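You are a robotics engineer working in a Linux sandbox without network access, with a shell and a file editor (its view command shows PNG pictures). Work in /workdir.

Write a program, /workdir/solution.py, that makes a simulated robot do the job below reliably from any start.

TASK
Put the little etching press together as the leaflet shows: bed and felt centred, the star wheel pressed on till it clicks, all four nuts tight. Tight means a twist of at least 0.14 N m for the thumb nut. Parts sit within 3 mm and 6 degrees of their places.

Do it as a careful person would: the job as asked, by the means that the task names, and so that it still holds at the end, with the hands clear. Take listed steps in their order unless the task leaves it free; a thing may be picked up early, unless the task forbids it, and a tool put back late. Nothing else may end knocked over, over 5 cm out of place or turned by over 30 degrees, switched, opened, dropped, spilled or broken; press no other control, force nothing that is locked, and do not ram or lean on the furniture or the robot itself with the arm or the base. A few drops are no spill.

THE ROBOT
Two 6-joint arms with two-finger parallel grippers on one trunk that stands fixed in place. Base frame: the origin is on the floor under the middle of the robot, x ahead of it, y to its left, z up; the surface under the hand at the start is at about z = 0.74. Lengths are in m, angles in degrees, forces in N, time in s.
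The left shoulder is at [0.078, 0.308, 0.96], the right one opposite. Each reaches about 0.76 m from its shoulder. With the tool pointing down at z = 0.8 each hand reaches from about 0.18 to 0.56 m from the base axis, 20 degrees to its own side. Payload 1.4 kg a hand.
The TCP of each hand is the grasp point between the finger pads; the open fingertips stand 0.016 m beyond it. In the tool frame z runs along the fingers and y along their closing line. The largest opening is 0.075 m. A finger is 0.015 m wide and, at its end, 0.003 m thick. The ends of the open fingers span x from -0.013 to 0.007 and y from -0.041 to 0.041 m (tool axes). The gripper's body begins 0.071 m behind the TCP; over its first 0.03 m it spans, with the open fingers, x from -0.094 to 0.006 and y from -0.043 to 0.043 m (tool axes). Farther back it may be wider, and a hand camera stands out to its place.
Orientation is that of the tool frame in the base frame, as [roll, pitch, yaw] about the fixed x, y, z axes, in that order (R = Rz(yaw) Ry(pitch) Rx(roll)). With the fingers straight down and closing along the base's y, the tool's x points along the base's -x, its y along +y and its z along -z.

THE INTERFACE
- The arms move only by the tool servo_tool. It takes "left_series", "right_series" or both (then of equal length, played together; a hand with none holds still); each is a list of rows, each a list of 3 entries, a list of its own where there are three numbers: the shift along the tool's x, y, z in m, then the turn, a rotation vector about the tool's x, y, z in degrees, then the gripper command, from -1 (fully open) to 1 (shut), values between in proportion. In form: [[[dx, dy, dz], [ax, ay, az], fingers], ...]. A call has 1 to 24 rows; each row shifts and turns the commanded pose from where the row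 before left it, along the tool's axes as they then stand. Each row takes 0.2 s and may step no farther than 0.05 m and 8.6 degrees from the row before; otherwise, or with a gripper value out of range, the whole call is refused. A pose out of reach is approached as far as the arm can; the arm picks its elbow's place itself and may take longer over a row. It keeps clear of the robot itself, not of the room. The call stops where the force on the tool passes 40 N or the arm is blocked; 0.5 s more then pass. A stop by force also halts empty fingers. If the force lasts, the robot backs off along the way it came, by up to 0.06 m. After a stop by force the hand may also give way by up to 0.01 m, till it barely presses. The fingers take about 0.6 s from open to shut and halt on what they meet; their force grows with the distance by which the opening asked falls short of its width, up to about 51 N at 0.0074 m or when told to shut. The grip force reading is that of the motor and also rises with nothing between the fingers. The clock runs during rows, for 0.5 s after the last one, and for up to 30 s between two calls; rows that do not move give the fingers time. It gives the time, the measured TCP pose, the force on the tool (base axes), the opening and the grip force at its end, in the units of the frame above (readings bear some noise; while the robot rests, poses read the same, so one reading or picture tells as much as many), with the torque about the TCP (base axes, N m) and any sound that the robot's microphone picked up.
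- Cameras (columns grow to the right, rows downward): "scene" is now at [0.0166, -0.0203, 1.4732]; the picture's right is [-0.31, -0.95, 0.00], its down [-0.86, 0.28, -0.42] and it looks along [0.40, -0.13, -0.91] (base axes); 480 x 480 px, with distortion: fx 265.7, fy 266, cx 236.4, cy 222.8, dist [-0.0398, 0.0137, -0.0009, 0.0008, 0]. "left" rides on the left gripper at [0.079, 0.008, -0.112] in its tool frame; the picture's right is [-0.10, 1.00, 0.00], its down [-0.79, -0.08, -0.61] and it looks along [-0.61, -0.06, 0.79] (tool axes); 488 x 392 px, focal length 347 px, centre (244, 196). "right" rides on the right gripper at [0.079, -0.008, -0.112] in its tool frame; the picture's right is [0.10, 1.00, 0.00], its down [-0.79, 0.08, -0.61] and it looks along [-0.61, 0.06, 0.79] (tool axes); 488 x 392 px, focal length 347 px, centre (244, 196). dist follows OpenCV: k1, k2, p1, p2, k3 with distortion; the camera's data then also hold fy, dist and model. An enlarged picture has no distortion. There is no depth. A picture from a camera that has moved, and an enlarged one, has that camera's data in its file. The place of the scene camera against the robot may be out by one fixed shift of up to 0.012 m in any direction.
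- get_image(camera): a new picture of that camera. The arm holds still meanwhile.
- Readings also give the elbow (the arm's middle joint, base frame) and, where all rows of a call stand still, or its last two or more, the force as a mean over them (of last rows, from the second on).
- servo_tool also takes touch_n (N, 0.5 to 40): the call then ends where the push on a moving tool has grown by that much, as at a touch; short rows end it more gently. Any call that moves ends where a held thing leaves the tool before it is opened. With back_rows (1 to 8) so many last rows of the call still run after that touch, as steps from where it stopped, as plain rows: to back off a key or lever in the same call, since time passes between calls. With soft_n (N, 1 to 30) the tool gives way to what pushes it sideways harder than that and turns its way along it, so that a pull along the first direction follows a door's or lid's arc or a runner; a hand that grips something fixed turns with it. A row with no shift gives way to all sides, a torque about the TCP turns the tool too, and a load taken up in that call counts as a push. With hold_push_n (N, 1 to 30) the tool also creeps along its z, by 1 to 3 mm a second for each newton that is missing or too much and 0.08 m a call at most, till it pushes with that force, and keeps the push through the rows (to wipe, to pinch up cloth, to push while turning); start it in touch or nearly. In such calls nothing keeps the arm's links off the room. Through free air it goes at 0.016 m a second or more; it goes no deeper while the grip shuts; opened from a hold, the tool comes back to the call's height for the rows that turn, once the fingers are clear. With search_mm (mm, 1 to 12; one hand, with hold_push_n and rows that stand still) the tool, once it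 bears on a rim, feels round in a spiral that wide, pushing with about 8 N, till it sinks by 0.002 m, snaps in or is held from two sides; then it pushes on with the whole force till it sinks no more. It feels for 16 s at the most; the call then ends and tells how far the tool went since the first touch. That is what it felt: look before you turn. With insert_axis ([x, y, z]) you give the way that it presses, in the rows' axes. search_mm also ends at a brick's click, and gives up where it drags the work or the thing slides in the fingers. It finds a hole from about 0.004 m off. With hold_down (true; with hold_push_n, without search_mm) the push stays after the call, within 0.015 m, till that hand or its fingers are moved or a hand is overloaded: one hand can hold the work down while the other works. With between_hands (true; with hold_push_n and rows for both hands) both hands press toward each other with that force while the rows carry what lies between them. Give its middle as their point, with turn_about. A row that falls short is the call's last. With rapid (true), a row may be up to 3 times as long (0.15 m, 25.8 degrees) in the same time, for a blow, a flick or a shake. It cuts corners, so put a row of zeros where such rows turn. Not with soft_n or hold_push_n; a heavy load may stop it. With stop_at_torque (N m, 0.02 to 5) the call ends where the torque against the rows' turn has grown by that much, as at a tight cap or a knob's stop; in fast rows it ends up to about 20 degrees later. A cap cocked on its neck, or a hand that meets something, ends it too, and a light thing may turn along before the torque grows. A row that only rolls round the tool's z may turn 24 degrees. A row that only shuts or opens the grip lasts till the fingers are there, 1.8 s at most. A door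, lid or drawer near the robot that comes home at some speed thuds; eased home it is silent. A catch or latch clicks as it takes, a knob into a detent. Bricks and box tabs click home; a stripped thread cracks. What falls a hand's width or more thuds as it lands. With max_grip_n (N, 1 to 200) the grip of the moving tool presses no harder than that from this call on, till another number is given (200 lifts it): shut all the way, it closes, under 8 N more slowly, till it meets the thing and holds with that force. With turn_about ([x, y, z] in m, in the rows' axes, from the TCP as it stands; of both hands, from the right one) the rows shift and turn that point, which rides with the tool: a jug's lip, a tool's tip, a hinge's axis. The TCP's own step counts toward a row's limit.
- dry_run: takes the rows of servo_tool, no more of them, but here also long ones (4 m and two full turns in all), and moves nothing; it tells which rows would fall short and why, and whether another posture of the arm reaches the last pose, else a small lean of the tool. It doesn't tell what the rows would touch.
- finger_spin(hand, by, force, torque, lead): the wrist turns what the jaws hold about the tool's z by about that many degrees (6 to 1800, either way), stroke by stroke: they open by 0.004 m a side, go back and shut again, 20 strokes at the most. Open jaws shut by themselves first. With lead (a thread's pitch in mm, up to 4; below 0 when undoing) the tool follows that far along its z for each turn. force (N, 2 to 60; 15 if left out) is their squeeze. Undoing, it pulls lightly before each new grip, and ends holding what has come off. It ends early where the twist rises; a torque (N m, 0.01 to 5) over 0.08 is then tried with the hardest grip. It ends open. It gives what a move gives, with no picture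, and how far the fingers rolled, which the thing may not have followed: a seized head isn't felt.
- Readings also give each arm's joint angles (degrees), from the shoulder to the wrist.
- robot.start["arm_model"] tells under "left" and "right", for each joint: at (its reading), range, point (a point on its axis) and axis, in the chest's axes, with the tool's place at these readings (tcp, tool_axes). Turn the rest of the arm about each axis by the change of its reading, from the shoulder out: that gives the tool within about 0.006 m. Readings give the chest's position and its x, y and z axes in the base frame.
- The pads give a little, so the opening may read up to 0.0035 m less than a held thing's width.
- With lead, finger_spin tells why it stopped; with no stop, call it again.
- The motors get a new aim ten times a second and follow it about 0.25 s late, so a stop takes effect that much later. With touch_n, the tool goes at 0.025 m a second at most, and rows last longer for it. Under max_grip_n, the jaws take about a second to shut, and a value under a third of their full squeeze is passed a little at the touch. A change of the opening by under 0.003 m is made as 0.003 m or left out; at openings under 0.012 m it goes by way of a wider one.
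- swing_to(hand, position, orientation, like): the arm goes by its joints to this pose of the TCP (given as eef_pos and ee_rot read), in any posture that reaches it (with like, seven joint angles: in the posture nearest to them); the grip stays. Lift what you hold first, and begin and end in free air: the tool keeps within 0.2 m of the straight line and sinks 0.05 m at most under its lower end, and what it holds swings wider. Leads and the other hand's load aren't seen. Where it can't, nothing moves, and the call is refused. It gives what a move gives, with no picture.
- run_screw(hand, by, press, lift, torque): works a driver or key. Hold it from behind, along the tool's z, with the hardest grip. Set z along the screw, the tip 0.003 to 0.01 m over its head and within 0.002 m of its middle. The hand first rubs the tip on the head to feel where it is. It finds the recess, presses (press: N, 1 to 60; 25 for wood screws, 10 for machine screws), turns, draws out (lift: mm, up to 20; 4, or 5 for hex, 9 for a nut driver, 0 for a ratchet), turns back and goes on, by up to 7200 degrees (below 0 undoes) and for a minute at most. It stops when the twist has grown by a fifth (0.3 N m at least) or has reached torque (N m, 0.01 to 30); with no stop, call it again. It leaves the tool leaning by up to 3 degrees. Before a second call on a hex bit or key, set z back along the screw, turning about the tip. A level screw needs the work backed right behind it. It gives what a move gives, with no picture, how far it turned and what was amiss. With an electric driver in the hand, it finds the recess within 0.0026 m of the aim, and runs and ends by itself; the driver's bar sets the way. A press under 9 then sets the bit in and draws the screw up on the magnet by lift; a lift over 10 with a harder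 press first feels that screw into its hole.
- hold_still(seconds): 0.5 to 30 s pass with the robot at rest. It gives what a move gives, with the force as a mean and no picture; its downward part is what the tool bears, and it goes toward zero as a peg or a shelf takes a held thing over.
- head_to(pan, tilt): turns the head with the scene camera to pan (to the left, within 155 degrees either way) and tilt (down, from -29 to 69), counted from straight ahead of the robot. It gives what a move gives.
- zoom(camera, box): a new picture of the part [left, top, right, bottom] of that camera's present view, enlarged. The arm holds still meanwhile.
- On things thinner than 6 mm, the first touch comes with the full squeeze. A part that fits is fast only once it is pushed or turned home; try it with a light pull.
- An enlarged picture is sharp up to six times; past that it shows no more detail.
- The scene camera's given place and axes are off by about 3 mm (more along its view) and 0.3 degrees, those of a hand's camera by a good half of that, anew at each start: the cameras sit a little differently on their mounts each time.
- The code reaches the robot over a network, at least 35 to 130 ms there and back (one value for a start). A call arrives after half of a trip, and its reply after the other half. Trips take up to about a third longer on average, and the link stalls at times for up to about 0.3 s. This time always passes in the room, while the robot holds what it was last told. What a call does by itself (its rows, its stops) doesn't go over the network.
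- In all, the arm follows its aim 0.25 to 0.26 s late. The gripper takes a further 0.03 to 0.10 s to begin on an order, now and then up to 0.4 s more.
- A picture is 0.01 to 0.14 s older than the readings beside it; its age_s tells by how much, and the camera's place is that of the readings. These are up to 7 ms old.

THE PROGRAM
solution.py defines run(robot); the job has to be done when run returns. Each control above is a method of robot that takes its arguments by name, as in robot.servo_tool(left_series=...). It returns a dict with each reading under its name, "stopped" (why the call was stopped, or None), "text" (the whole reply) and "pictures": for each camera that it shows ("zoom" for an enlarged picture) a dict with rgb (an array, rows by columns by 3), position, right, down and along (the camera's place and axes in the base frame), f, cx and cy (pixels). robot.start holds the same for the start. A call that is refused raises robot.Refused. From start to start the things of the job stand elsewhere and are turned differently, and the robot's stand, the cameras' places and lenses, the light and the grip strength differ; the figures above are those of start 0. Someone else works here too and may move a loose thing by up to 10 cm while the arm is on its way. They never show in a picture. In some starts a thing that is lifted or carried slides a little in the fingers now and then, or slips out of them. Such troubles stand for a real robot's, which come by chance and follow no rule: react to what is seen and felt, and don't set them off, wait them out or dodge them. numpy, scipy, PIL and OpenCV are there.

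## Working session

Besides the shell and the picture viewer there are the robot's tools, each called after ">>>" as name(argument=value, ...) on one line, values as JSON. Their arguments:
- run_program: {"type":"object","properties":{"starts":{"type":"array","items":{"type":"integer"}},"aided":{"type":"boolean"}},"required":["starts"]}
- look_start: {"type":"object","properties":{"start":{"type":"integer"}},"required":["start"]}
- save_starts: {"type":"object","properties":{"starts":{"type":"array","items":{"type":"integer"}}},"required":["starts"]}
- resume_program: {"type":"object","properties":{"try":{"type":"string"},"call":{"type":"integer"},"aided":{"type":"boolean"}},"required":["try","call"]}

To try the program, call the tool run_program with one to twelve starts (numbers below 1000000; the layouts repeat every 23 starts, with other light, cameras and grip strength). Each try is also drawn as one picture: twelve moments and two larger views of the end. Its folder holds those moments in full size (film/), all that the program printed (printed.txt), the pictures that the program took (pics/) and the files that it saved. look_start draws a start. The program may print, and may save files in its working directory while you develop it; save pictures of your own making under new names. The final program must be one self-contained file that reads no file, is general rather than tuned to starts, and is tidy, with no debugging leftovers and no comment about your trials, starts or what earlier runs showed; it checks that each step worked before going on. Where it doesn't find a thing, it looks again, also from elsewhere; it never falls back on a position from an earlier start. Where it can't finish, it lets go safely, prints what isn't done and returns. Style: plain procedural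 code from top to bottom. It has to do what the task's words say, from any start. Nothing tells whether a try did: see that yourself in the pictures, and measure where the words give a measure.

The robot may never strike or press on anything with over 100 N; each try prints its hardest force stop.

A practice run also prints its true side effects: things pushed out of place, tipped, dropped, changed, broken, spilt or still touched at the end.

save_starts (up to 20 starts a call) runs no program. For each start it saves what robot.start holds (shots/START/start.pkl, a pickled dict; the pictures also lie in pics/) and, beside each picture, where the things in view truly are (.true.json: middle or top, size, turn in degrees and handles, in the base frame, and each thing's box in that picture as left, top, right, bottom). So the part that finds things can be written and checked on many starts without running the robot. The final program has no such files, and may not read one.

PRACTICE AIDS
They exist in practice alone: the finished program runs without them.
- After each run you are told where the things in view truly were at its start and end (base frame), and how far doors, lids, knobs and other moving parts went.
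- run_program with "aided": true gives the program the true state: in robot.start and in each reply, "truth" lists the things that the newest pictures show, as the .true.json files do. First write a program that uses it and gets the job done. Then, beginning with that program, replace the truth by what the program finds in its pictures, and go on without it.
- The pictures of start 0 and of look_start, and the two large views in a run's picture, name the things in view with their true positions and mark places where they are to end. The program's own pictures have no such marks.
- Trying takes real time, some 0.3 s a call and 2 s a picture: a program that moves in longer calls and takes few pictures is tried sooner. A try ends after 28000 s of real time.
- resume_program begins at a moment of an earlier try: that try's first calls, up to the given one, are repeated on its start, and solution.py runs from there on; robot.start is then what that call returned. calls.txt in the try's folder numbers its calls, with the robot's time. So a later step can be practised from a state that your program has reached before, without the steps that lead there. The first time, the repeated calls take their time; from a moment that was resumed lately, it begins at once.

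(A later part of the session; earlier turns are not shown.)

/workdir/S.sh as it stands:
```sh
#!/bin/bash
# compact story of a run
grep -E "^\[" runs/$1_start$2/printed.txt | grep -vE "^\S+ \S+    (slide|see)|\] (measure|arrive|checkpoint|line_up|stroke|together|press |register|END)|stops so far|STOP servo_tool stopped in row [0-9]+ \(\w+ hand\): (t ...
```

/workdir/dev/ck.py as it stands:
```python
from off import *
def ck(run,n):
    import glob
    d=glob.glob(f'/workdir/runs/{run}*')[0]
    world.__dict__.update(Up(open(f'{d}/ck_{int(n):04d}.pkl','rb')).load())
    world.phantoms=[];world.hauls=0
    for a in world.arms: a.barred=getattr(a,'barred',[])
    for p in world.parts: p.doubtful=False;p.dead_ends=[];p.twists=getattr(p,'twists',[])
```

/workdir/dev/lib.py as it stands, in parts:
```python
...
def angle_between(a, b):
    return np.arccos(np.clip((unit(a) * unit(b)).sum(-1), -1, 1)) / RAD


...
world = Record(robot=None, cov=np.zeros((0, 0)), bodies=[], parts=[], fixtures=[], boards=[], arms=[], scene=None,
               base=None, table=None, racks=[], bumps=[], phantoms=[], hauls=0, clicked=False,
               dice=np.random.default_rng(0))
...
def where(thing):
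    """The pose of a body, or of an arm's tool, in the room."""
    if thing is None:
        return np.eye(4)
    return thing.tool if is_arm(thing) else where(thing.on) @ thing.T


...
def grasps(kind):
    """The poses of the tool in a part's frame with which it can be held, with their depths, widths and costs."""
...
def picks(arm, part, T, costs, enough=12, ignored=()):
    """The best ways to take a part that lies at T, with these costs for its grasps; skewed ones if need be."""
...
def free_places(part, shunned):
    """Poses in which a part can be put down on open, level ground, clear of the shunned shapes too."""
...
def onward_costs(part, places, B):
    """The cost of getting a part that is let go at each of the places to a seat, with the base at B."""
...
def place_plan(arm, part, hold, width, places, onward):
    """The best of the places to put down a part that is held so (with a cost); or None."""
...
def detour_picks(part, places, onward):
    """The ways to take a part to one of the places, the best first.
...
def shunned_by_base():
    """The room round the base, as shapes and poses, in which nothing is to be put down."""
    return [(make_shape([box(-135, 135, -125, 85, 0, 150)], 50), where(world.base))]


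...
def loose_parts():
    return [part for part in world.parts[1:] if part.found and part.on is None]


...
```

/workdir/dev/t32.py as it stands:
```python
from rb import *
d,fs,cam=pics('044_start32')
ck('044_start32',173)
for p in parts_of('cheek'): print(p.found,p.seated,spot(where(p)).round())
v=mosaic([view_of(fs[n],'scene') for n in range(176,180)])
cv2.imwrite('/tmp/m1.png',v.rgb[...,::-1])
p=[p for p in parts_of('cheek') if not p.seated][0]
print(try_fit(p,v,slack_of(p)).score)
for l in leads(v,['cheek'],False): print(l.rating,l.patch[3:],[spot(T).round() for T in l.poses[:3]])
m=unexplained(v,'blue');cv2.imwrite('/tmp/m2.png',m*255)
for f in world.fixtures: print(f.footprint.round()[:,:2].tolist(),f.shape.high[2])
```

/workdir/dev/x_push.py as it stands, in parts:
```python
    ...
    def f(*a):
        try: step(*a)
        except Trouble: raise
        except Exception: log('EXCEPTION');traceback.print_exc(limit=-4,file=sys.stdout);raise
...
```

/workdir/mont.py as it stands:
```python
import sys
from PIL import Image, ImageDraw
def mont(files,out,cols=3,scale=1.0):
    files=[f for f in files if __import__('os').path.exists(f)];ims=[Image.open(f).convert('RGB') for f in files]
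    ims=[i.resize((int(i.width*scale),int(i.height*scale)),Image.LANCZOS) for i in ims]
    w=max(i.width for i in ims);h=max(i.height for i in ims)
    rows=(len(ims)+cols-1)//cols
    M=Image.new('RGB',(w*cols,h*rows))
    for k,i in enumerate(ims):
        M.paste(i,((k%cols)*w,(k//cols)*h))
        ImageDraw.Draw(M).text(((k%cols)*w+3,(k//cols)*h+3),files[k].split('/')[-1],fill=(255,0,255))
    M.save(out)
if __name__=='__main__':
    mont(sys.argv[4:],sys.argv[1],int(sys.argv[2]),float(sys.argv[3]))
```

View /tmp/a.png

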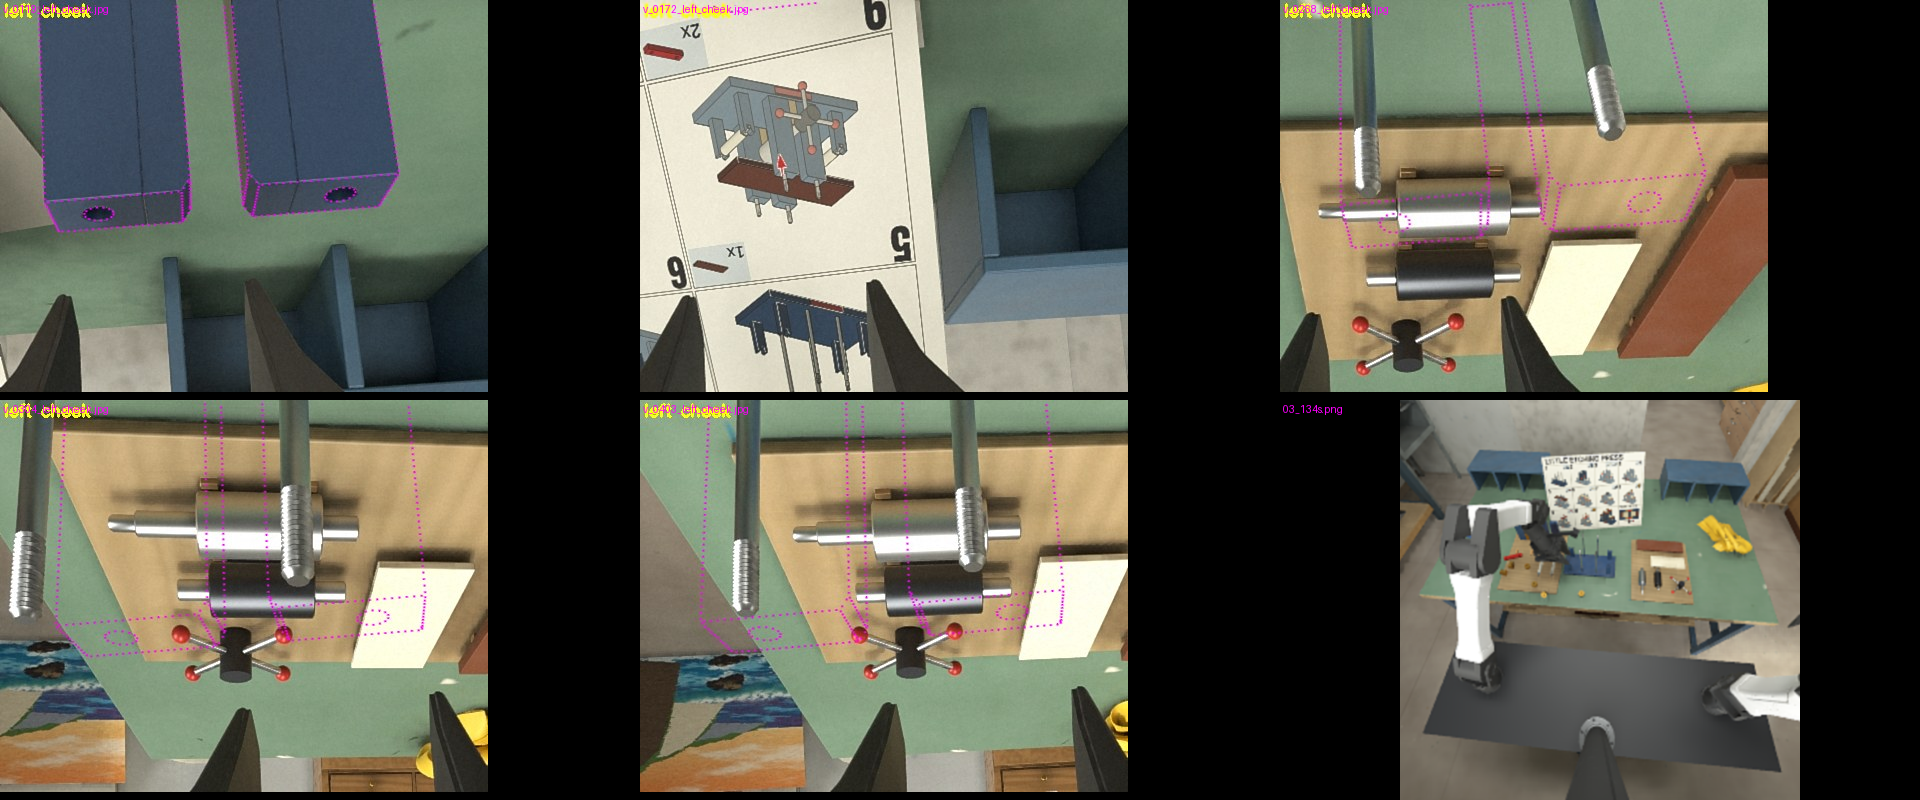

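```bash
cd /workdir; sed -i 's/^v=mosaic/import lib;v=lib.mosaic/' dev/t32.py; cd dev; python3 t32.py; cd ..; python3 mont.py /tmp/a.png 2 0.8 /tmp/m1.png /tmp/m2.png; grep -E "see \w+ cheek" runs/044_start32/printed.txt | head -22 | cut -c1-120
```

```text
True True [453. 100. 756.]
False False [673. 243. 749.]
0.842380759833397
0.41624197363853455 (array([120,  85], dtype=int32),) [array([631., 198., 788.]), array([687., 295., 788.]), array([656., 239., 757.])]
[[1097.0, -472.0], [1079.0, -468.0], [777.0, -145.0], [710.0, 213.0], [708.0, 232.0], [982.0, 679.0], [996.0, 684.0]] 1020.0
[[1092.0, -578.0], [1071.0, -572.0], [968.0, -514.0], [967.0, -505.0], [1061.0, -504.0], [1086.0, -507.0]] 760.952
[[852.0, 726.0], [857.0, 680.0], [829.0, 618.0], [805.0, 594.0], [743.0, 542.0], [719.0, 533.0], [671.0, 532.0], [625.0, 561.0], [625.0, 570.0], [634.0, 643.0], [641.0, 665.0], [649.0, 679.0], [720.0, 722.0], [734.0, 727.0]] 871.963
[[816.0, -419.0], [857.0, -455.0], [878.0, -488.0], [878.0, -502.0], [822.0, -573.0], [727.0, -630.0], [677.0, -631.0], [667.0, -628.0], [649.0, -602.0], [647.0, -586.0], [652.0, -494.0], [660.0, -481.0], [676.0, -466.0], [804.0, -417.0]] 875.372
[21 t22]    see left cheek True 0.83 n71 s2.6 [17.9 -5.3 -0.1  0.1 -0.1 -1.7] 
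[23 t25]    see left cheek True 0.85 n131 s2.8 [ 5.1 -0.8 -0.6  0.   0.2 -0.4] 
[32 t50]    see right cheek True 0.83 n111 s0.6 [ 1.   1.3 -0.6  0.   0.1 -0. ] 
[32 t50]    see right cheek True 0.83 n191 s0.9 [ 1.2  2.2 -1.1  0.   0.1 -0.1] 
[34 t54]    see right cheek True 0.85 n211 s1.0 [ 1.3  0.1 -1.  -0.   0.1 -0.1] 
[119 t256]    see left cheek True 0.83 n343 s2.6 [-0.4 -6.6 -0.  -0.3  0.7 -0.8] 
[122 t259]    see left cheek True 0.83 n371 s3.2 [-0.   3.9  0.4  0.2 -0.   0.4] 
[127 t266]    see left cheek True 0.81 n409 s0.6 [ 1.  -0.7 -0.4 -0.2 -0.7 -0.1] 
[130 t274]    see left cheek True 0.84 n399 s0.8 [ 0.  -0.2 -0.1 -0.1 -0.   0. ] 
[132 t276]    see left cheek True 0.83 n399 s0.6 [ 0.  -0.1 -0.  -0.1 -0.   0. ] 
[133 t276]    see scene cheek True 0.76 n182 s4.2 [-5.8  0.1 11.3  0.4 -0.2  0.8] 
[135 t278]    see left cheek True 0.83 n399 s0.6 [ 0.1 -0.3 -0.2 -0.1 -0.  -0. ] 
[136 t278]    see scene cheek True 0.75 n197 s2.9 [-7.8 -1.  10.2  0.3  0.   0.5] 
[140 t285]    see left cheek True 0.83 n368 s0.8 [-3.7 11.   0.3  5.8  2.   0.1] 
[141 t285]    see scene cheek True 0.80 n197 s2.0 [-4.1 -2.   4.1  0.3  0.4 -0.2] 
[143 t287]    see left cheek True 0.82 n363 s1.4 [-0.7  1.8  0.6  0.5  0.2  0.1] 
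[144 t287]    see scene cheek True 0.81 n189 s2.0 [-3.6  0.1  5.7  0.4  0.1 -0.1] 
[147 t290]    see left cheek True 0.82 n384 s0.5 [ 1.8 -5.7  0.3 -3.3 -1.1  0. ] 
[150 t298]    see right cheek True 0.84 n384 s2.6 [ 1.5  2.7 -2.7  0.3  0.6 -0.2] 
[154 t309]    see left cheek True 0.82 n386 s0.7 [ 0.  -0.  -0.  -0.  -0.1  0. ] 
[155 t309]    see scene cheek True 0.81 n189 s2.6 [-6.9 -1.2 10.1  0.1  0.   0.5] 
[157 t311]    see left cheek True 0.81 n387 s0.8 [ 0.  -0.1 -0.  -0.1 -0.1  0. ] 
```

View /tmp/a.png

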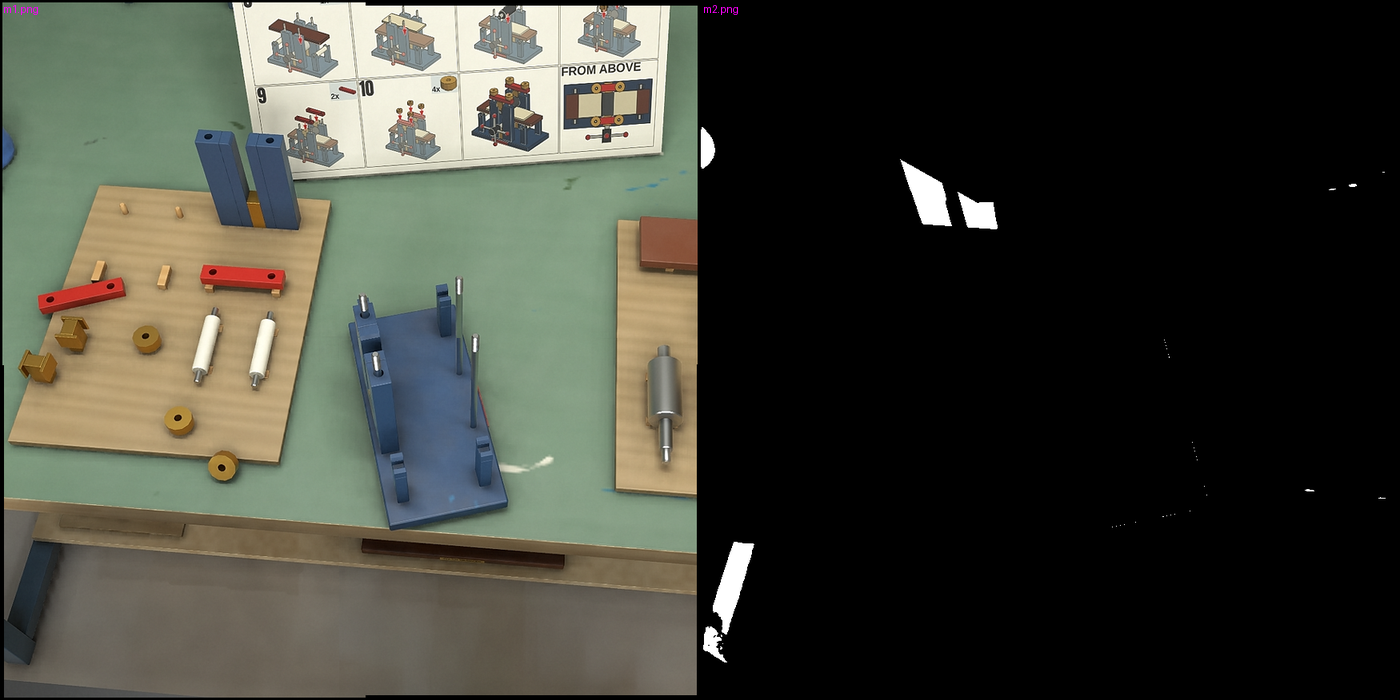

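```bash
cd /workdir; ./S.sh 044 29 | awk '/release 1 \[\(.bridge/{f=1} f' | grep -vE "enter|lower|pull|creep|follow_base False" | cut -c1-120 | head -120
```

```text
[794 t1316] release 1 [('bridge', ([-0.8, 0.9, -0.2, -2.5, -0.5, 0. ]))] 
[806 t1342] grip nut right True cost 6.7 open 22.7 hold [ -3. 3. 15. 62. 149. -11.] lean 20 
[828 t1370] release 0 [('nut', ([-0.1, -0.2, -6.5, -0. , 0.1, 0. ]))] 
[839 t1395] grip nut left True cost 6.6 open 22.5 hold [ 2. 6. 14. 126. 96. -34.] lean 13 
[867 t1432] release 1 [('nut', ([-0.5, 0.6, -7.5, 0.3, 0.4, 0. ]))] 
[877 t1450] grip nut left True cost 8.9 open 22.5 hold [ 2. 8. 13. 119. 91. -43.] lean 2 
[906 t1485] follow_load nut [ 2. -1. 15. -118. -91. 43.] 
[965 t1567] TROUBLE the nut does not sit right 
[978 t1592] grip nut right True cost 7.3 open 22.9 hold [ 2. 6. 12. 126. 96. -34.] lean 29 
[979 t1595] STOP stopped in row 7 (right hand): the held thing left the tool
[979 t1595] TROUBLE the nut slipped out of the right hand 
[985 t1604] follow_base True [ 451. -53. 745. -0. 0. -108.] cpu5
[995 t1627] grip nut left True cost 5.2 open 22.5 hold [ 3. 3. 15. 157. 65. -28.] lean 2 
[998 t1633] STOP stopped in row 12 (left hand): the held thing left the tool
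[998 t1633] TEXT heard: thud
[998 t1633] TROUBLE the nut slipped out of the left hand 
[1004 t1640] set_aside False nut [537. 144. 756. 180. -4. 0.] cpu9
[1014 t1678] grip nut left True cost 116.8 open 22.5 hold [ 0. -1. -13. 0. 0. 105.] lean 1 
[1019 t1687] follow_load nut [ 1. -1. 10. -0. 0. -105.] 
[1025 t1695] put_down [432. 568. 747. 180. 0. 0.] 
[1025 t1695] set_aside True nut [ 432. 570. 747. -179. 0. 0.] cpu13
[1025 t1695] set_aside False nut [ 432. 570. 747. -179. 0. 0.] cpu9
[1034 t1726] grip nut left True cost 116.5 open 22.5 hold [ -0. -1. -13. 0. 0. 75.] lean 1 
[1044 t1738] put_down [480. 568. 747. 174. 47. -0.] 
[1044 t1738] set_aside True nut [ 479. 567. 747. -173. -46. 0.] cpu10
[1044 t1738] set_aside False nut [ 479. 567. 747. -173. -46. 0.] cpu8
[1054 t1770] grip nut left True cost 116.4 open 22.7 hold [ -0. -1. -13. 0. 0. 75.] lean 1 
[1064 t1782] put_down [432. 496. 747. 180. 0. 0.] 
[1064 t1782] set_aside True nut [ 432. 496. 747. -179. 1. 0.] cpu10
[1064 t1782] set_aside False nut [ 432. 496. 747. -179. 1. 0.] cpu9
[1074 t1816] grip nut left True cost 116.4 open 22.5 hold [ 0. 1. -13. -0. -0. -105.] lean 1 
[1084 t1828] put_down [432. 400. 747. 180. 0. 0.] 
[1084 t1828] set_aside True nut [ 431. 400. 747. -180. -0. 1.] cpu10
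[1084 t1828] set_aside False nut [ 431. 400. 747. -180. -0. 1.] cpu9
[1093 t1859] grip nut left True cost 116.5 open 22.5 hold [ 1. 0. -13. -0. -0. -165.] lean 1 
[1103 t1871] put_down [480. 280. 756. 180. 0. 0.] 
[1103 t1871] set_aside True nut [480. 280. 756. 180. -0. -0.] cpu10
[1103 t1871] set_aside False nut [480. 280. 756. 180. -0. -0.] cpu8
[1112 t1901] grip nut left True cost 116.5 open 22.5 hold [ 1. -0. -13. 0. 0. 165.] lean 0 
[1122 t1916] put_down [ 480. 448. 747. -127. 127. 0.] 
[1122 t1916] set_aside True nut [ 480. 449. 747. 127. -127. -1.] cpu10
[1122 t1916] set_aside False nut [ 480. 449. 747. 127. -127. -1.] cpu8
[1131 t1946] grip nut left True cost 116.5 open 22.5 hold [ 0. -1. -13. 0. 0. 105.] lean 1 
[1141 t1958] put_down [480. 400. 747. 180. 0. 0.] 
[1141 t1958] set_aside True nut [ 480. 401. 747. -180. -1. 0.] cpu10
[1141 t1958] set_aside False nut [ 480. 401. 747. -180. -1. 0.] cpu8
[1150 t1992] grip nut left True cost 116.4 open 22.5 hold [ 0. 1. -13. -0. -0. -105.] lean 1 
[1160 t2003] put_down [480. 520. 747. 180. 0. 0.] 
[1160 t2003] set_aside True nut [ 477. 521. 747. -180. 1. 1.] cpu10
[1160 t2003] set_aside False nut [ 477. 521. 747. -180. 1. 1.] cpu9
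[1170 t2036] grip nut left True cost 116.4 open 22.5 hold [ 0. 0. -13. -0. -0. -135.] lean 1 
[1180 t2048] put_down [444. 256. 756. 180. 0. 0.] 
[1180 t2048] set_aside True nut [ 445. 255. 756. -180. -0. 0.] cpu10
[1180 t2048] set_aside False nut [ 445. 255. 756. -180. -0. 0.] cpu8
[1191 t2081] grip nut left True cost 116.5 open 22.7 hold [ 1. 0. -13. -0. -0. -165.] lean 0 
[1201 t2094] put_down [ 432. 448. 747. -156. 90. 0.] 
[1201 t2094] set_aside True nut [ 432. 449. 747. -156. 90. 1.] cpu9
[1201 t2094] set_aside False nut [ 432. 449. 747. -156. 90. 1.] cpu7
[1210 t2122] grip nut left True cost 116.5 open 22.5 hold [ 1. -0. -13. 0. 0. 165.] lean 1 
[1220 t2134] put_down [ 492. 352. 747. 127. -127. 0.] 
[1220 t2134] set_aside True nut [ 490. 352. 747. 127. -128. -1.] cpu9
[1220 t2134] set_aside False nut [ 490. 352. 747. 127. -128. -1.] cpu8
[1229 t2166] grip nut left True cost 116.6 open 22.5 hold [ -1. -0. -13. 0. 0. 15.] lean 1 
[1239 t2178] put_down [432. 352. 747. 156. -90. 0.] 
[1239 t2178] set_aside True nut [ 430. 352. 747. -155. 90. 1.] cpu10
[1239 t2178] set_aside False nut [ 430. 352. 747. -155. 90. 1.] cpu6
[1248 t2203] grip nut left True cost 116.4 open 22.5 hold [ -1. -0. -13. 0. 0. 15.] lean 1 
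[1257 t2213] put_down [432. 304. 756. 156. -90. 0.] 
[1257 t2213] set_aside True nut [ 430. 304. 756. -156. 89. 1.] cpu7
[1257 t2213] set_aside False nut [ 430. 304. 756. -156. 89. 1.] cpu6
[1267 t2243] grip nut left True cost 116.5 open 22.5 hold [ 1. 0. -13. -0. -0. -165.] lean 0 
[1278 t2259] put_down [528. 376. 747. 90. 156. -0.] 
[1278 t2259] set_aside True nut [ 528. 378. 747. -89. -156. -1.] cpu8
[1278 t2259] set_aside False nut [ 528. 378. 747. -89. -156. -1.] cpu6
[1290 t2293] grip nut left True cost 116.4 open 22.5 hold [ -1. -0. -13. 0. 0. 15.] lean 1 
[1301 t2309] put_down [528. 424. 747. 156. -90. 0.] 
[1301 t2309] set_aside True nut [ 527. 424. 747. -156. 90. 1.] cpu7
[1301 t2309] set_aside False nut [ 527. 424. 747. -156. 90. 1.] cpu6
[1312 t2342] grip nut left True cost 116.4 open 22.5 hold [ 1. 0. -13. -0. -0. -165.] lean 1 
[1322 t2353] put_down [504. 484. 747. 156. -90. 0.] 
[1322 t2353] set_aside True nut [ 505. 484. 747. -156. 90. 1.] cpu9
[1322 t2353] set_aside False nut [ 505. 484. 747. -156. 90. 1.] cpu8
[1333 t2386] grip nut left True cost 116.5 open 22.5 hold [ 1. -0. -13. 0. 0. 165.] lean 1 
[1344 t2402] put_down [ 516. 148. 756. 90. -156. 0.] 
[1344 t2402] set_aside True nut [ 515. 147. 756. 90. -156. -0.] cpu9
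[1344 t2402] set_aside False nut [ 515. 147. 756. 90. -156. -0.] cpu8
[1356 t2439] grip nut left True cost 118.3 open 22.5 hold [ -1. 0. -13. 0. 0. -15.] lean 0 
[1367 t2456] put_down [408. 532. 747. 47. 174. -0.] 
[1367 t2456] set_aside True nut [ 406. 532. 747. -46. -173. -0.] cpu9
[1367 t2456] set_aside False nut [ 406. 532. 747. -46. -173. -0.] cpu8
[1376 t2484] grip nut left True cost 116.4 open 22.5 hold [ -1. 0. -13. 0. 0. -15.] lean 1 
[1387 t2500] put_down [ 492. 232. 756. 90. -156. 0.] 
[1387 t2500] set_aside True nut [491. 232. 756. -90. 156. 1.] cpu10
[1387 t2500] set_aside False nut [491. 232. 756. -90. 156. 1.] cpu8
[1397 t2532] grip nut left True cost 116.5 open 22.5 hold [ 0. -0. -13. 0. 0. 135.] lean 0 
[1407 t2546] put_down [492. 184. 756. 180. 0. 0.] 
[1407 t2546] set_aside True nut [491. 184. 756. 176. 1. -2.] cpu9
[1407 t2546] set_aside False nut [491. 184. 756. 176. 1. -2.] cpu8
[1416 t2575] grip nut left True cost 116.5 open 22.5 hold [ 0. -1. -13. 0. 0. 105.] lean 4 
[1426 t2588] put_down [ 396. 376. 747. -180. -0. 0.] 
[1426 t2588] set_aside True nut [ 396. 376. 747. -179. 1. 0.] cpu9
[1426 t2588] set_aside False nut [ 396. 376. 747. -179. 1. 0.] cpu7
[1437 t2624] grip nut left True cost 116.4 open 22.5 hold [ 0. 1. -13. -0. -0. -105.] lean 1 
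[1447 t2634] put_down [396. 424. 747. 180. 0. 0.] 
[1447 t2634] set_aside True nut [ 395. 424. 747. -180. 0. 1.] cpu9
[1447 t2634] set_aside False nut [ 395. 424. 747. -180. 0. 1.] cpu7
[1456 t2662] grip nut left True cost 116.4 open 22.5 hold [ 0. 0. -13. -0. -0. -135.] lean 1 
[1466 t2673] put_down [396. 472. 747. 180. 0. 0.] 
[1466 t2673] set_aside True nut [ 394. 472. 747. -180. 0. 1.] cpu10
[1466 t2673] set_aside False nut [ 394. 472. 747. -180. 0. 1.] cpu8
[1475 t2702] grip nut left True cost 116.5 open 22.7 hold [ 0. 0. -13. -0. -0. -135.] lean 1 
[1485 t2714] put_down [408. 604. 747. 180. 0. 0.] 
[1485 t2714] set_aside True nut [ 406. 603. 747. -180. 0. 1.] cpu9
[1485 t2714] set_aside False nut [ 406. 603. 747. -180. 0. 1.] cpu9
[1494 t2744] grip nut left True cost 116.4 open 22.5 hold [ 0. 0. -13. -0. -0. -135.] lean 1 
[1505 t2760] put_down [ 456. 604. 747. 0. -180. 0.] 
[1505 t2760] set_aside True nut [ 454. 601. 747. 0. -179. -1.] cpu11
[1505 t2760] TROUBLE no headway with the nut 
[1506 t2765] set_aside False nut [ 454. 601. 747. 0. -179. -1.] cpu9
[1510 t2788] grip nut left False cost 156.4 open 41.6 hold [ 0. 0. -13. -0. -0. -135.] lean 0 
```

```bash
cd /workdir; grep -E "^\[(8[7-9][0-9]|9[0-9][0-9]|100[0-4]) " runs/044_start29/printed.txt | grep -vE "see (scene|left|right) (base|cheek|drive|bridge|bed|felt)|arrive|stops so far|slide" | cut -c1-135 | cut -d' ' -f1,3- | head -90; grep -n -iE "nut|RESTS" src/20* src/55* | cut -c1-220
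```

```text
[871    see left nut True 0.79 n236 s1.7 [ 0.7  2.3 -5.1  1.6 -0.7 -1.4] 
[874    see left nut True 0.78 n235 s2.8 [-0.2 -0.7 -2.4  0.   0.2 -0.1] 
[877 grip nut left True cost 8.9 open 22.5 hold [  2.   8.  13. 119.  91. -43.] lean 2 
[879    see left nut True 0.83 n177 s0.6 [ 0.7  0.7 -0.7  0.2 -0.4 -0.2] 
[882    see left nut True 0.82 n129 s0.6 [ 1.2 -0.5 -0.5 -0.1 -0.   0. ] 
[882 measure True nut miss [ -1.9   2.4 -23.7   1.    0.5   0. ] in hand [   2.   -1.   15. -118.  -91.   43.] 
[884    see left nut True 0.83 n139 s0.5 [ 1.1 -0.4 -0.4 -0.  -0.  -0.1] 
[885    see scene nut False 0.00 n0  
[885 measure True nut miss [ -2.    2.9 -16.2  -0.2  -0.1   0. ] in hand [   2.   -1.   15. -118.  -91.   43.] 
[887    see left nut True 0.82 n147 s0.4 [ 0.7 -0.2 -0.2  0.  -0.   0. ] 
[888    see scene nut False 0.00 n0  
[888 measure True nut miss [ 5.9  7.4 -9.4  0.2 -0.1  0. ] in hand [   2.   -1.   15. -118.  -91.   43.] 
[890 line_up miss [  0.5  -0.3 -12.1   0.1  -0.    0. ] 
[891 enter True side 0 miss [ 0.1 -0.5 -6.8 -0.1 -0.2  0. ] 
[892    see left nut True 0.82 n148 s0.3 [ 0.7 -0.2 -0.2  0.  -0.  -0.1] 
[893    see scene nut False 0.00 n0  
[897 follow_base False [ 465.  -56.  744.   -0.    0. -107.] 
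[897 measure True nut miss [ -3.2  -1.6 -11.3  -0.9   0.5   0. ] in hand [   2.   -1.   15. -118.  -92.   43.] 
[899    see left nut True 0.83 n143 s0.7 [-0.1 -0.1  0.  -0.1  0.4  0.2] 
[900    see scene nut False 0.00 n0  
[900 measure True nut miss [ 3.6 -4.9 -5.6 -0.6 -0.3  0. ] in hand [   2.   -1.   15. -118.  -91.   43.] 
[900 lower True drop 6.5 miss [ 3.6 -4.9 -5.6 -0.6 -0.3  0. ] cpu3
[903 pull 6.6 [-3.   1.2 -1.2] [ 0.9 -0.4  6.5 -0.1 -0.2  0. ]
[906 follow_load nut [   2.   -1.   15. -118.  -91.   43.] 
[906    see left nut True 0.83 n124 s0.9 [ 0.8 -0.  -2.8  0.4  0.2  0.4] 
[906 measure True nut miss [ -2.7  -2.5 -26.6  -0.5   0.3   0. ] in hand [   3.   -1.   17. -119.  -91.   44.] 
[909    see right nut False 0.48 n113 s4.6 [ 2.5  5.3 -6.8  0.1 -0.  -0.1] 
[909 measure False nut miss [ -2.1  -1.8 -27.   -0.2   0.2   0. ] in hand [   3.   -1.   17. -119.  -91.   44.] 
[913    see left nut True 0.84 n138 s0.5 [ 0.6 -0.1 -0.3 -0.2  0.1 -0.5] 
[914    see scene nut False 0.00 n0  
[918 follow_base False [ 463.  -52.  744.   -0.    0. -104.] 
[918 measure True nut miss [ -5.5  -4.5 -17.2   0.3   0.    0. ] in hand [   3.   -1.   18. -118.  -91.   44.] 
[920    see left nut True 0.82 n149 s0.2 [ 0.2 -0.  -0.1 -0.1  0.   0. ] 
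[921    see scene nut False 0.00 n0  
[925 follow_base False [ 464.  -52.  744.   -0.    0. -104.] 
[925 measure True nut miss [-0.2  0.7 -9.3 -0.   0.1  0. ] in hand [   3.   -1.   18. -118.  -91.   44.] 
[927 line_up miss [ -0.2  -1.3 -11.3  -0.   -0.2   0. ] 
[928 enter True side 0 miss [ 0.7 -0.3 -6.5 -0.3 -0.1  0. ] 
[929    see left nut True 0.82 n152 s0.3 [ 0.1 -0.  -0.1  0.   0.1  0.2] 
[930    see scene nut False 0.00 n0  
[930 measure True nut miss [  9.5 -11.6  -9.5  -0.7  -0.2   0. ] in hand [   3.   -1.   18. -118.  -91.   44.] 
[930 lower True drop 6.5 miss [  9.5 -11.6  -9.5  -0.7  -0.2   0. ] cpu3
[933 pull 7.2 [-4.1  1.6 -1. ] [ 0.7  0.2  7.2 -0.  -0.1  0.1]
[936    see left nut True 0.83 n127 s0.3 [ 0.4 -0.  -0.1  0.1  0.  -0. ] 
[936 measure True nut miss [ -1.2  -0.9 -28.5  -0.5   0.6   0. ] in hand [   3.   -1.   18. -118.  -91.   44.] 
[938    see left nut True 0.84 n140 s0.3 [ 0.3 -0.  -0.1 -0.1  0.1  0.1] 
[939    see scene nut False 0.00 n0  
[939 measure True nut miss [ -1.7  11.2 -18.3   0.3  -0.4   0. ] in hand [   3.   -1.   18. -118.  -91.   44.] 
[941    see left nut True 0.80 n151 s0.7 [-0.2 -0.   0.1 -0.2 -0.1 -0.1] 
[942    see scene nut False 0.00 n0  
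[942 measure True nut miss [ 4.3 -7.6 -9.6 -0.2  0.1  0. ] in hand [   3.   -1.   18. -118.  -91.   44.] 
[945 line_up miss [  1.5   1.4 -12.4   0.1  -0.3   0. ] 
[946 enter True side 0 miss [  1.3  -0.6 -10.5  -0.6  -0.4   0. ] 
[947    see left nut True 0.83 n155 s0.5 [ 0.5  0.2 -1.2  2.1  0.8  0.3] 
[948    see scene nut False 0.00 n0  
[948 measure True nut miss [-3.8  8.9 -9.2  0.8 -2.5  0. ] in hand [   4.   -1.   19. -118.  -92.   46.] 
[948 lower True drop 6.5 miss [-3.8  8.9 -9.2  0.8 -2.5  0. ] 
[951   STOP servo_tool stopped in row 3 (left hand): touch
[951 pull -0.1 [-0.1 -1.6 -2. ] [-0.2  0.3 -0.   0.2  0.1  0. ]
[956    see left nut True 0.81 n216 s3.6 [-10.4  -4.2   0.4  -0.4   0.1  -2.9] 
[957    see scene nut True 0.80 n74 s2.4 [-0.7  1.4 -2.7  0.1 -0.1  0.2] 
[961 follow_base False [ 463.  -54.  744.   -0.    0. -106.] 
[961 measure True nut miss [-3.7  9.8 -0.2  0.   0.3  0. ] in hand  
[963    see left nut True 0.81 n202 s5.0 [-15.1  11.6  -0.1  -0.4  -0.4  -2.4] 
[963 measure True nut miss [ 3.4  9.8  4.8 -0.4  0.3  0. ] in hand  
[965 TROUBLE the nut does not sit right ['advance', 'advance', 'g', 'release']
[965 checkpoint trouble?
[969    see right nut True 0.81 n223 s2.4 [-5.2  1.   5.8  0.2  0.2  0.1] 
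[972    see right nut True 0.78 n227 s1.0 [-5.2  1.5  1.7 -0.1  0.3  0. ] 
[978 grip nut right True cost 7.3 open 22.9 hold [  2.   6.  12. 126.  96. -34.] lean 29 
[979   STOP servo_tool stopped in row 7 (right hand): the held thing left the tool
[979 checkpoint trouble?
[985 follow_base True [ 451.  -53.  745.   -0.    0. -108.] cpu5
[985    see scene nut True 0.85 n71 s0.3 [ 1.3 -0.1 -1.7  0.  -0.3  0.9] 
[985 checkpoint nut
[989    see left nut True 0.80 n216 s1.7 [ 2.1  2.1 -6.1  1.  -0.4 -1.6] 
[992    see left nut True 0.79 n215 s1.0 [ 0.2  1.3 -2.7  0.1  0.  -0. ] 
[995 grip nut left True cost 5.2 open 22.5 hold [  3.   3.  15. 157.  65. -28.] lean 2 
[997    see left nut True 0.83 n147 s0.9 [ 0.9  0.8 -1.4 -0.5  0.1 -0.4] 
[998   STOP servo_tool stopped in row 12 (left hand): the held thing left the tool
[998   TEXT servo_tool heard: thud
[998 TROUBLE the nut slipped out of the left hand ['insert', 'travel', 'servo', 'lose_load']
[998 checkpoint trouble?
[1004 follow_base False [ 451.  -53.  745.   -0.    0. -108.] 
[1004 register nut q0.80 [537. 144. 756. 180.  -4.   0.] 
[1004 set_aside False nut [537. 144. 756. 180.  -4.   0.] cpu9
src/20_parts.py:57:def nut_pieces():
src/20_parts.py:76:    nut=make_shape(nut_pieces(), 0.7))
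src/20_parts.py:93:    nut=[shift([x, y, 150]) for x, y in RODS])
src/55_find.py:11:             drive='grey white', top='black grey', wheel='black grey white red', block='brass', nut='brass')
src/55_find.py:14:RESTS = dict(base=[(0, 0)], cheek=[(0, 0), (90, 0), (90, 90), (180, 0)], bed=[(0, 0), (90, 0)], felt=[(0, 0)],
src/55_find.py:16:             block=[(0, 0), (180, 0), (90, 0), (90, 90)], nut=[(0, 0), (180, 0), (90, 15)])
src/55_find.py:23:def rests(kind):
src/55_find.py:24:    return [turn(X, tilt) @ turn(Z, spin) for tilt, spin in RESTS[kind]]
src/55_find.py:163:    if kind in ROLLERS + ('nut',):
src/55_find.py:164:        flips = np.array([A] if kind in ('drive', 'nut') else [A, A @ turn(Z, 180)])
src/55_find.py:165:        spins = flips[:, None] @ (turn(Z, np.arange(0, 360, 30)) if kind == 'nut' else turn(Y, np.arange(0, 360, 2)))
src/55_find.py:202:        ups = [A[:3, :3].T @ Z for rest in rests(kind) for A in twins(kind, rest, T)]
src/55_find.py:271:                rating, poses = guesses(kind, rests(kind), view, mask, corner, size)
```

```bash
cd /workdir; R=runs/044_start29; grep -E "^\[(88[2-9]|89[0-9]|900|92[89]|930) " $R/printed.txt | grep -E "see|arrive|slide" | grep -v " nut " | cut -c1-100 | cut -d' ' -f1,3- | sed -E 's/ +/ /g' | head -60; python3 mont.py /tmp/a.png 3 1 $R/v_0884* $R/v_0887* $R/v_0892* $R/v_0888* $R/v_0929* $R/v_0930*; sed -n 57,62p src/20*
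```

```text
[882 see left base True 0.71 n30 s2.8 [ 1.2 1.9 -0.2 0.1 -0. 0.2] 
[882 see left cheek True 0.74 n92 s2.9 [ 0.6 0.7 0.2 0.2 -0. -0.2] 
[882 see left cheek False 0.00 n0 
[882 see left bridge True 0.84 n243 s2.4 [ 0.9 0.6 -1.3 -1.1 3. -1.8] 
[882 see left bridge False 0.00 n0 
[882 see left drive False 0.00 n0 
[883 arrive [-1.5 0.4 1.6 -0.1 -0. 0.1] 
[884 see left base True 0.51 n27 s1.3 [-0.7 0.2 -0.2 -0. 0. -0. ] 
[884 see left cheek True 0.72 n73 s1.0 [ 0.3 -3.4 0.5 0. 0. -0.3] 
[884 see left cheek False 0.00 n0 
[884 see left bridge True 0.84 n236 s0.9 [-0.7 0.4 0.6 -0. -0.1 -0. ] 
[884 see left bridge False 0.00 n0 
[884 see left drive False 0.00 n0 
[885 see scene base False 0.00 n0 
[885 see scene cheek True 0.81 n62 s1.9 [ 4.7 2.2 0.4 0.2 -0.1 1.6] 
[885 see scene cheek True 0.63 n141 s4.4 [-6.2 3.3 11.9 -0.3 0.1 0.2] 
[885 see scene bridge True 0.50 n84 s3.3 [-26. 3.4 38.4 0.2 -0.1 -0.4] 
[885 see scene bridge False 0.45 n137 s3.1 [-0. 0.2 1.3 0.4 -0.2 -0.8] 
[885 see scene drive False 0.58 n11 s1.3 [-6.1 1.1 10. -0. -0. -0. ] 
[886 arrive [ 0.8 -2.4 1.8 -0.1 -0.2 -0. ] 
[887 see left base False 0.51 n21 s1.0 [-0.2 -0.6 -0.4 0. -0. -0.1] 
[887 see left cheek False 0.69 n95 s6.7 [-2.2 -3.3 -4.7 -0. 0.4 -0.3] 
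[887 see left cheek False 0.00 n0 
[887 see left bridge False 0.83 n219 s7.6 [-5.5 -1.8 -1.8 0.4 -0.2 -0.8] 
[887 see left bridge False 0.00 n0 
[887 see left drive False 0.00 n0 
[888 see scene base False 0.63 n35 s4.0 [ 1.9 -0. -6.8 -0.1 -0.1 0. ] 
[888 see scene cheek True 0.73 n80 s1.7 [ 9.4 -4.3 -5.4 -0.1 0. 1.7] 
[888 see scene cheek True 0.51 n103 s4.0 [ 20.8 -5.7 -39.3 0.2 -0.1 0.7] 
[888 see scene bridge False 0.42 n57 s3.5 [-0.6 0.9 -2.3 0.2 -0.1 -0.2] 
[888 see scene bridge False 0.34 n146 s5.8 [ 5.5 -0.7 -4.3 0.4 -0. -1.5] 
[888 see scene drive False 0.53 n15 s1.3 [ 2.1 -1. -4. -0. -0. 0. ] 
[889 arrive [ 0.1 -0.9 -1.5 -0.2 0.1 0. ] 
[890 arrive [-0.5 -0.4 -0.6 -0.1 -0.1 0.1] 
[891 slide left miss [-0.4 0.1 -0.2 -0.1 0.2 -0.4] F [0.7 0.1 0.4]
[892 see left base False 0.37 n13 s0.7 [ 0.7 0.6 -0.1 0. -0. 0.1] 
[892 see left cheek True 0.57 n107 s5.9 [-4.8 4.3 -5.2 0.8 0.5 -0.7] 
[892 see left cheek False 0.00 n0 
[892 see left bridge True 0.81 n224 s3.5 [-3.7 1.1 2.3 -1.5 -4.2 -3. ] 
[892 see left bridge False 0.00 n0 
[892 see left drive False 0.00 n0 
[893 see scene base False 0.40 n75 s3.5 [ 21.4 -2.6 -37.6 0. -0. 0.2] 
[893 see scene cheek True 0.75 n65 s1.1 [ 5.3 0.8 -5. 0.1 -0. -2.2] 
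[893 see scene cheek True 0.75 n52 s2.2 [ 15. -1. -27.5 -0.1 -0. -0.1] 
[893 see scene bridge False 0.49 n69 s2.4 [-16.5 2.9 20.8 0.4 -0.1 0.3] 
[893 see scene bridge False 0.38 n56 s3.1 [ 10.8 -1.8 -14.7 0.2 0. 0.1] 
[893 see scene drive False 0.00 n0 
[898 slide left miss [-3.1 -0.1 1.7 0.1 0.7 -1.1] F [ 3.2 -3.7 0.4]
[899 see left base False 0.39 n9 s1.5 [-0.6 -1.4 0. -0. -0. -0.2] 
[899 see left cheek True 0.70 n83 s4.5 [-4.2 -1.9 -0.4 -0.4 0.2 0.1] 
[899 see left cheek False 0.00 n0 
[899 see left bridge True 0.83 n207 s2.4 [-2.8 1.6 1.4 -0. -0.1 1.7] 
[899 see left bridge False 0.00 n0 
[899 see left drive False 0.00 n0 
[900 see scene base False 0.41 n42 s2.6 [ 3.2 0.6 -6.6 0.1 -0.1 0.1] 
[900 see scene cheek True 0.74 n85 s1.5 [ 0.4 -0.2 0.4 -0.1 0.1 -0.2] 
[900 see scene cheek True 0.66 n62 s2.5 [ 15.3 -1.2 -27.2 -0.1 0.1 -0. ] 
[900 see scene bridge False 0.45 n83 s2.4 [-14.1 2.2 17.7 0.5 0. -0.2] 
[900 see scene bridge False 0.49 n89 s4.9 [ 10.5 -1.6 -13.2 0.3 0.1 -0.1] 
[900 see scene drive False 0.10 n10 s0.3 [ 1.2 -0.1 -1.8 0. 0. -0. ] 
def nut_pieces():
    """A twelve-sided head over a round collar."""
    corners = [(12 * np.cos(a), 12 * np.sin(a)) for a in np.arange(12) * 30 * RAD]
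    head = prism(corners, -3, 7)
    head.update(lines=head['lines'][:24], rods=[(-3 * Z, 7 * Z, 11.85)])
    return [head, rod(-7 * Z, -3 * Z, 7), ring([0, 0, 7], Z, 3.1), ring([0, 0, -7], Z, 3.1)]
```

View /tmp/a.png

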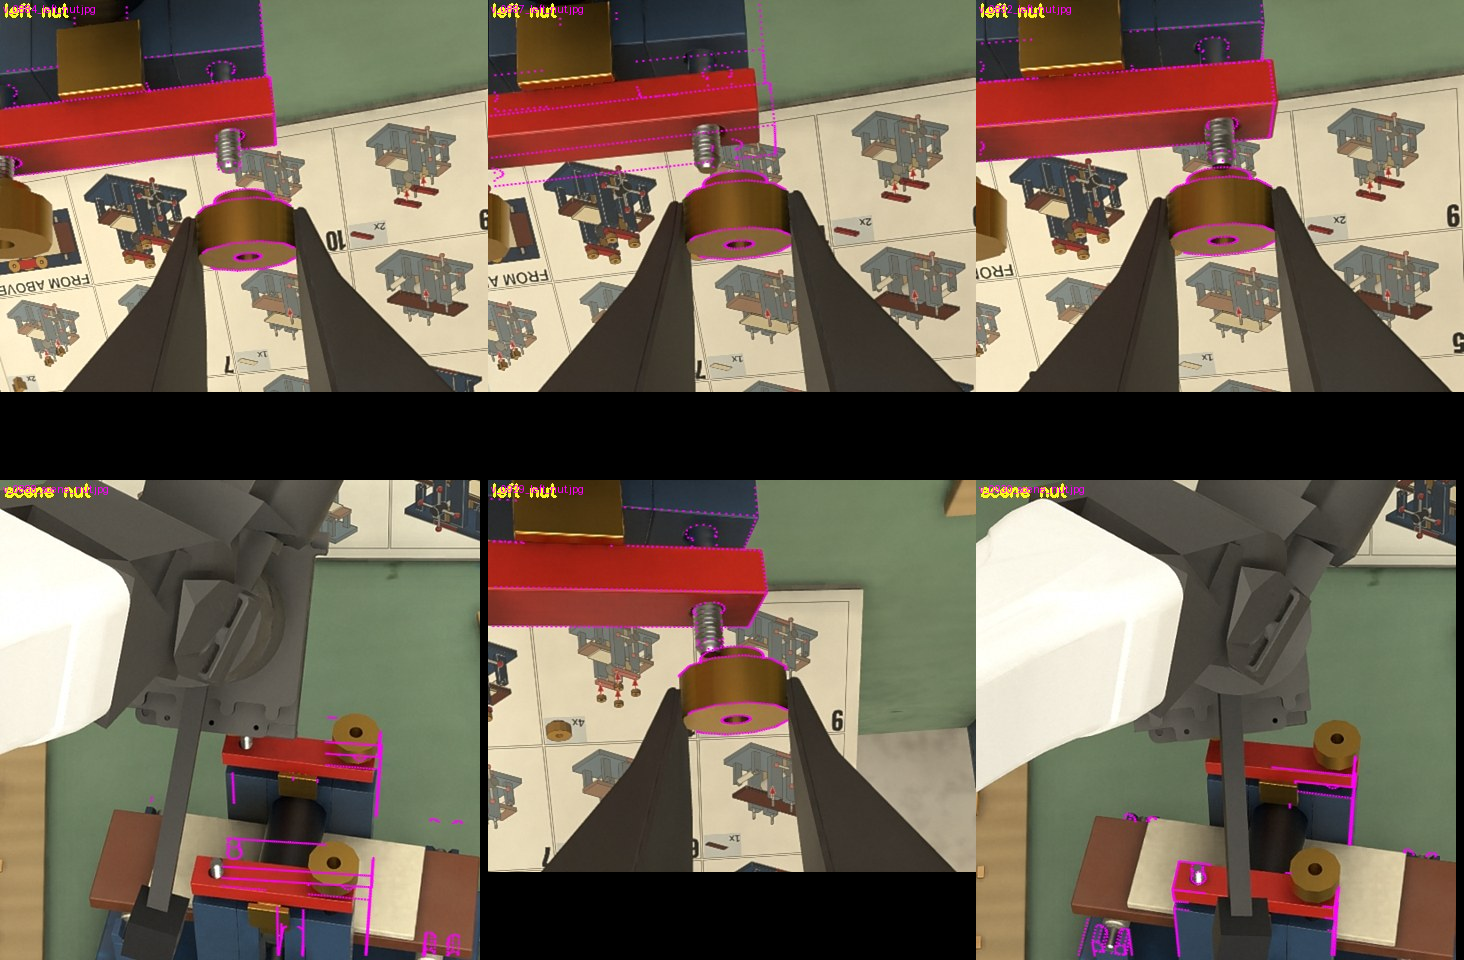

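```bash
cd /workdir; cat > dev/t29.py <<'E'
from ck import *
import glob,time
print(sorted(int(f[-8:-4]) for f in glob.glob('/workdir/runs/044_start29/ck_*'))[20:32])
ck('044_start29',1025)
nut=[p for p in loose_parts() if p.kind=='nut' and where(p)[2,2]<0][0]
B=where(world.base)
places=free_places(nut,shunned_by_base())
on=onward_costs(nut,places,B)
tilt=angle_between(places[:,:3,2],Z).round()
for t in np.unique(tilt): print(t,(tilt==t).sum(),np.sort(on[tilt==t])[:3])
pk=detour_picks(nut,places,on)
for t in np.unique(tilt): print(t,(tilt==t).sum(),np.sort(on[tilt==t])[:3])
for p in pk[:16]:
    plan=place_plan(p.arm,nut,p.square,p.width,places,on)
    print(p.arm.name,round(p.cost,1),round(p.own,1),angle_between((where(nut)@p.hold)[:3,2],-Z).round(),plan and (round(plan.cost,1),angle_between(plan.T[:3,2],Z).round()))
g=grasps('nut');print(len(g.costs),np.unique(g.depths,return_counts=True))
for arm in world.arms[:1]:
  T=where(nut)
  for t in (0,10,20,30,40,50,60):
    sel=np.abs(angle_between((T@g.poses)[:,:3,2],-Z)-t)<3
    pk=picks(arm,nut,T,np.where(sel,g.costs,np.inf))
    print('lean',t,sel.sum(),[(round(p.cost,1),g.depths[p.index]) for p in pk[:2]])
E
cd dev; python3 t29.py
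```

```text
[828, 867, 965, 979, 985, 998, 1025, 1044, 1064, 1084, 1103, 1122]
0.0 456 [6.69 6.69 6.69]
28.0 453 [9.69 9.69 9.69]
90.0 458 [88. 88. 88.]
180.0 456 [106. 106. 106.]
0.0 456 [6.69 6.69 6.69]
28.0 453 [9.69 9.69 9.69]
90.0 458 [26. 26. 26.]
180.0 456 [106. 106. 106.]
left 116.5 2.2 1.0 (np.float64(106.2), np.float64(180.0))
left 116.5 2.2 1.0 (np.float64(106.2), np.float64(180.0))
left 116.5 2.2 1.0 (np.float64(106.2), np.float64(180.0))
left 116.5 2.2 1.0 (np.float64(106.2), np.float64(180.0))
left 116.5 2.3 1.0 (np.float64(106.2), np.float64(180.0))
left 116.5 2.3 1.0 (np.float64(106.2), np.float64(180.0))
left 116.6 2.3 1.0 (np.float64(106.2), np.float64(180.0))
left 116.6 2.3 1.0 (np.float64(106.2), np.float64(180.0))
left 116.6 2.3 1.0 (np.float64(106.2), np.float64(180.0))
left 116.6 2.3 1.0 (np.float64(106.2), np.float64(180.0))
left 116.7 2.4 1.0 (np.float64(106.2), np.float64(180.0))
left 116.7 2.4 1.0 (np.float64(106.2), np.float64(180.0))
576 (array([ 2,  8, 12, 15]), array([144, 144, 144, 144]))
lean 0 16 [(np.float64(8.2), np.int64(15)), (np.float64(8.2), np.int64(15))]
lean 10 32 [(np.float64(9.7), np.int64(15)), (np.float64(9.7), np.int64(15))]
lean 20 32 [(np.float64(11.9), np.int64(15)), (np.float64(11.9), np.int64(15))]
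lean 30 32 [(np.float64(14.4), np.int64(15)), (np.float64(14.4), np.int64(15))]
lean 40 32 []
lean 50 32 []
lean 60 32 []
```

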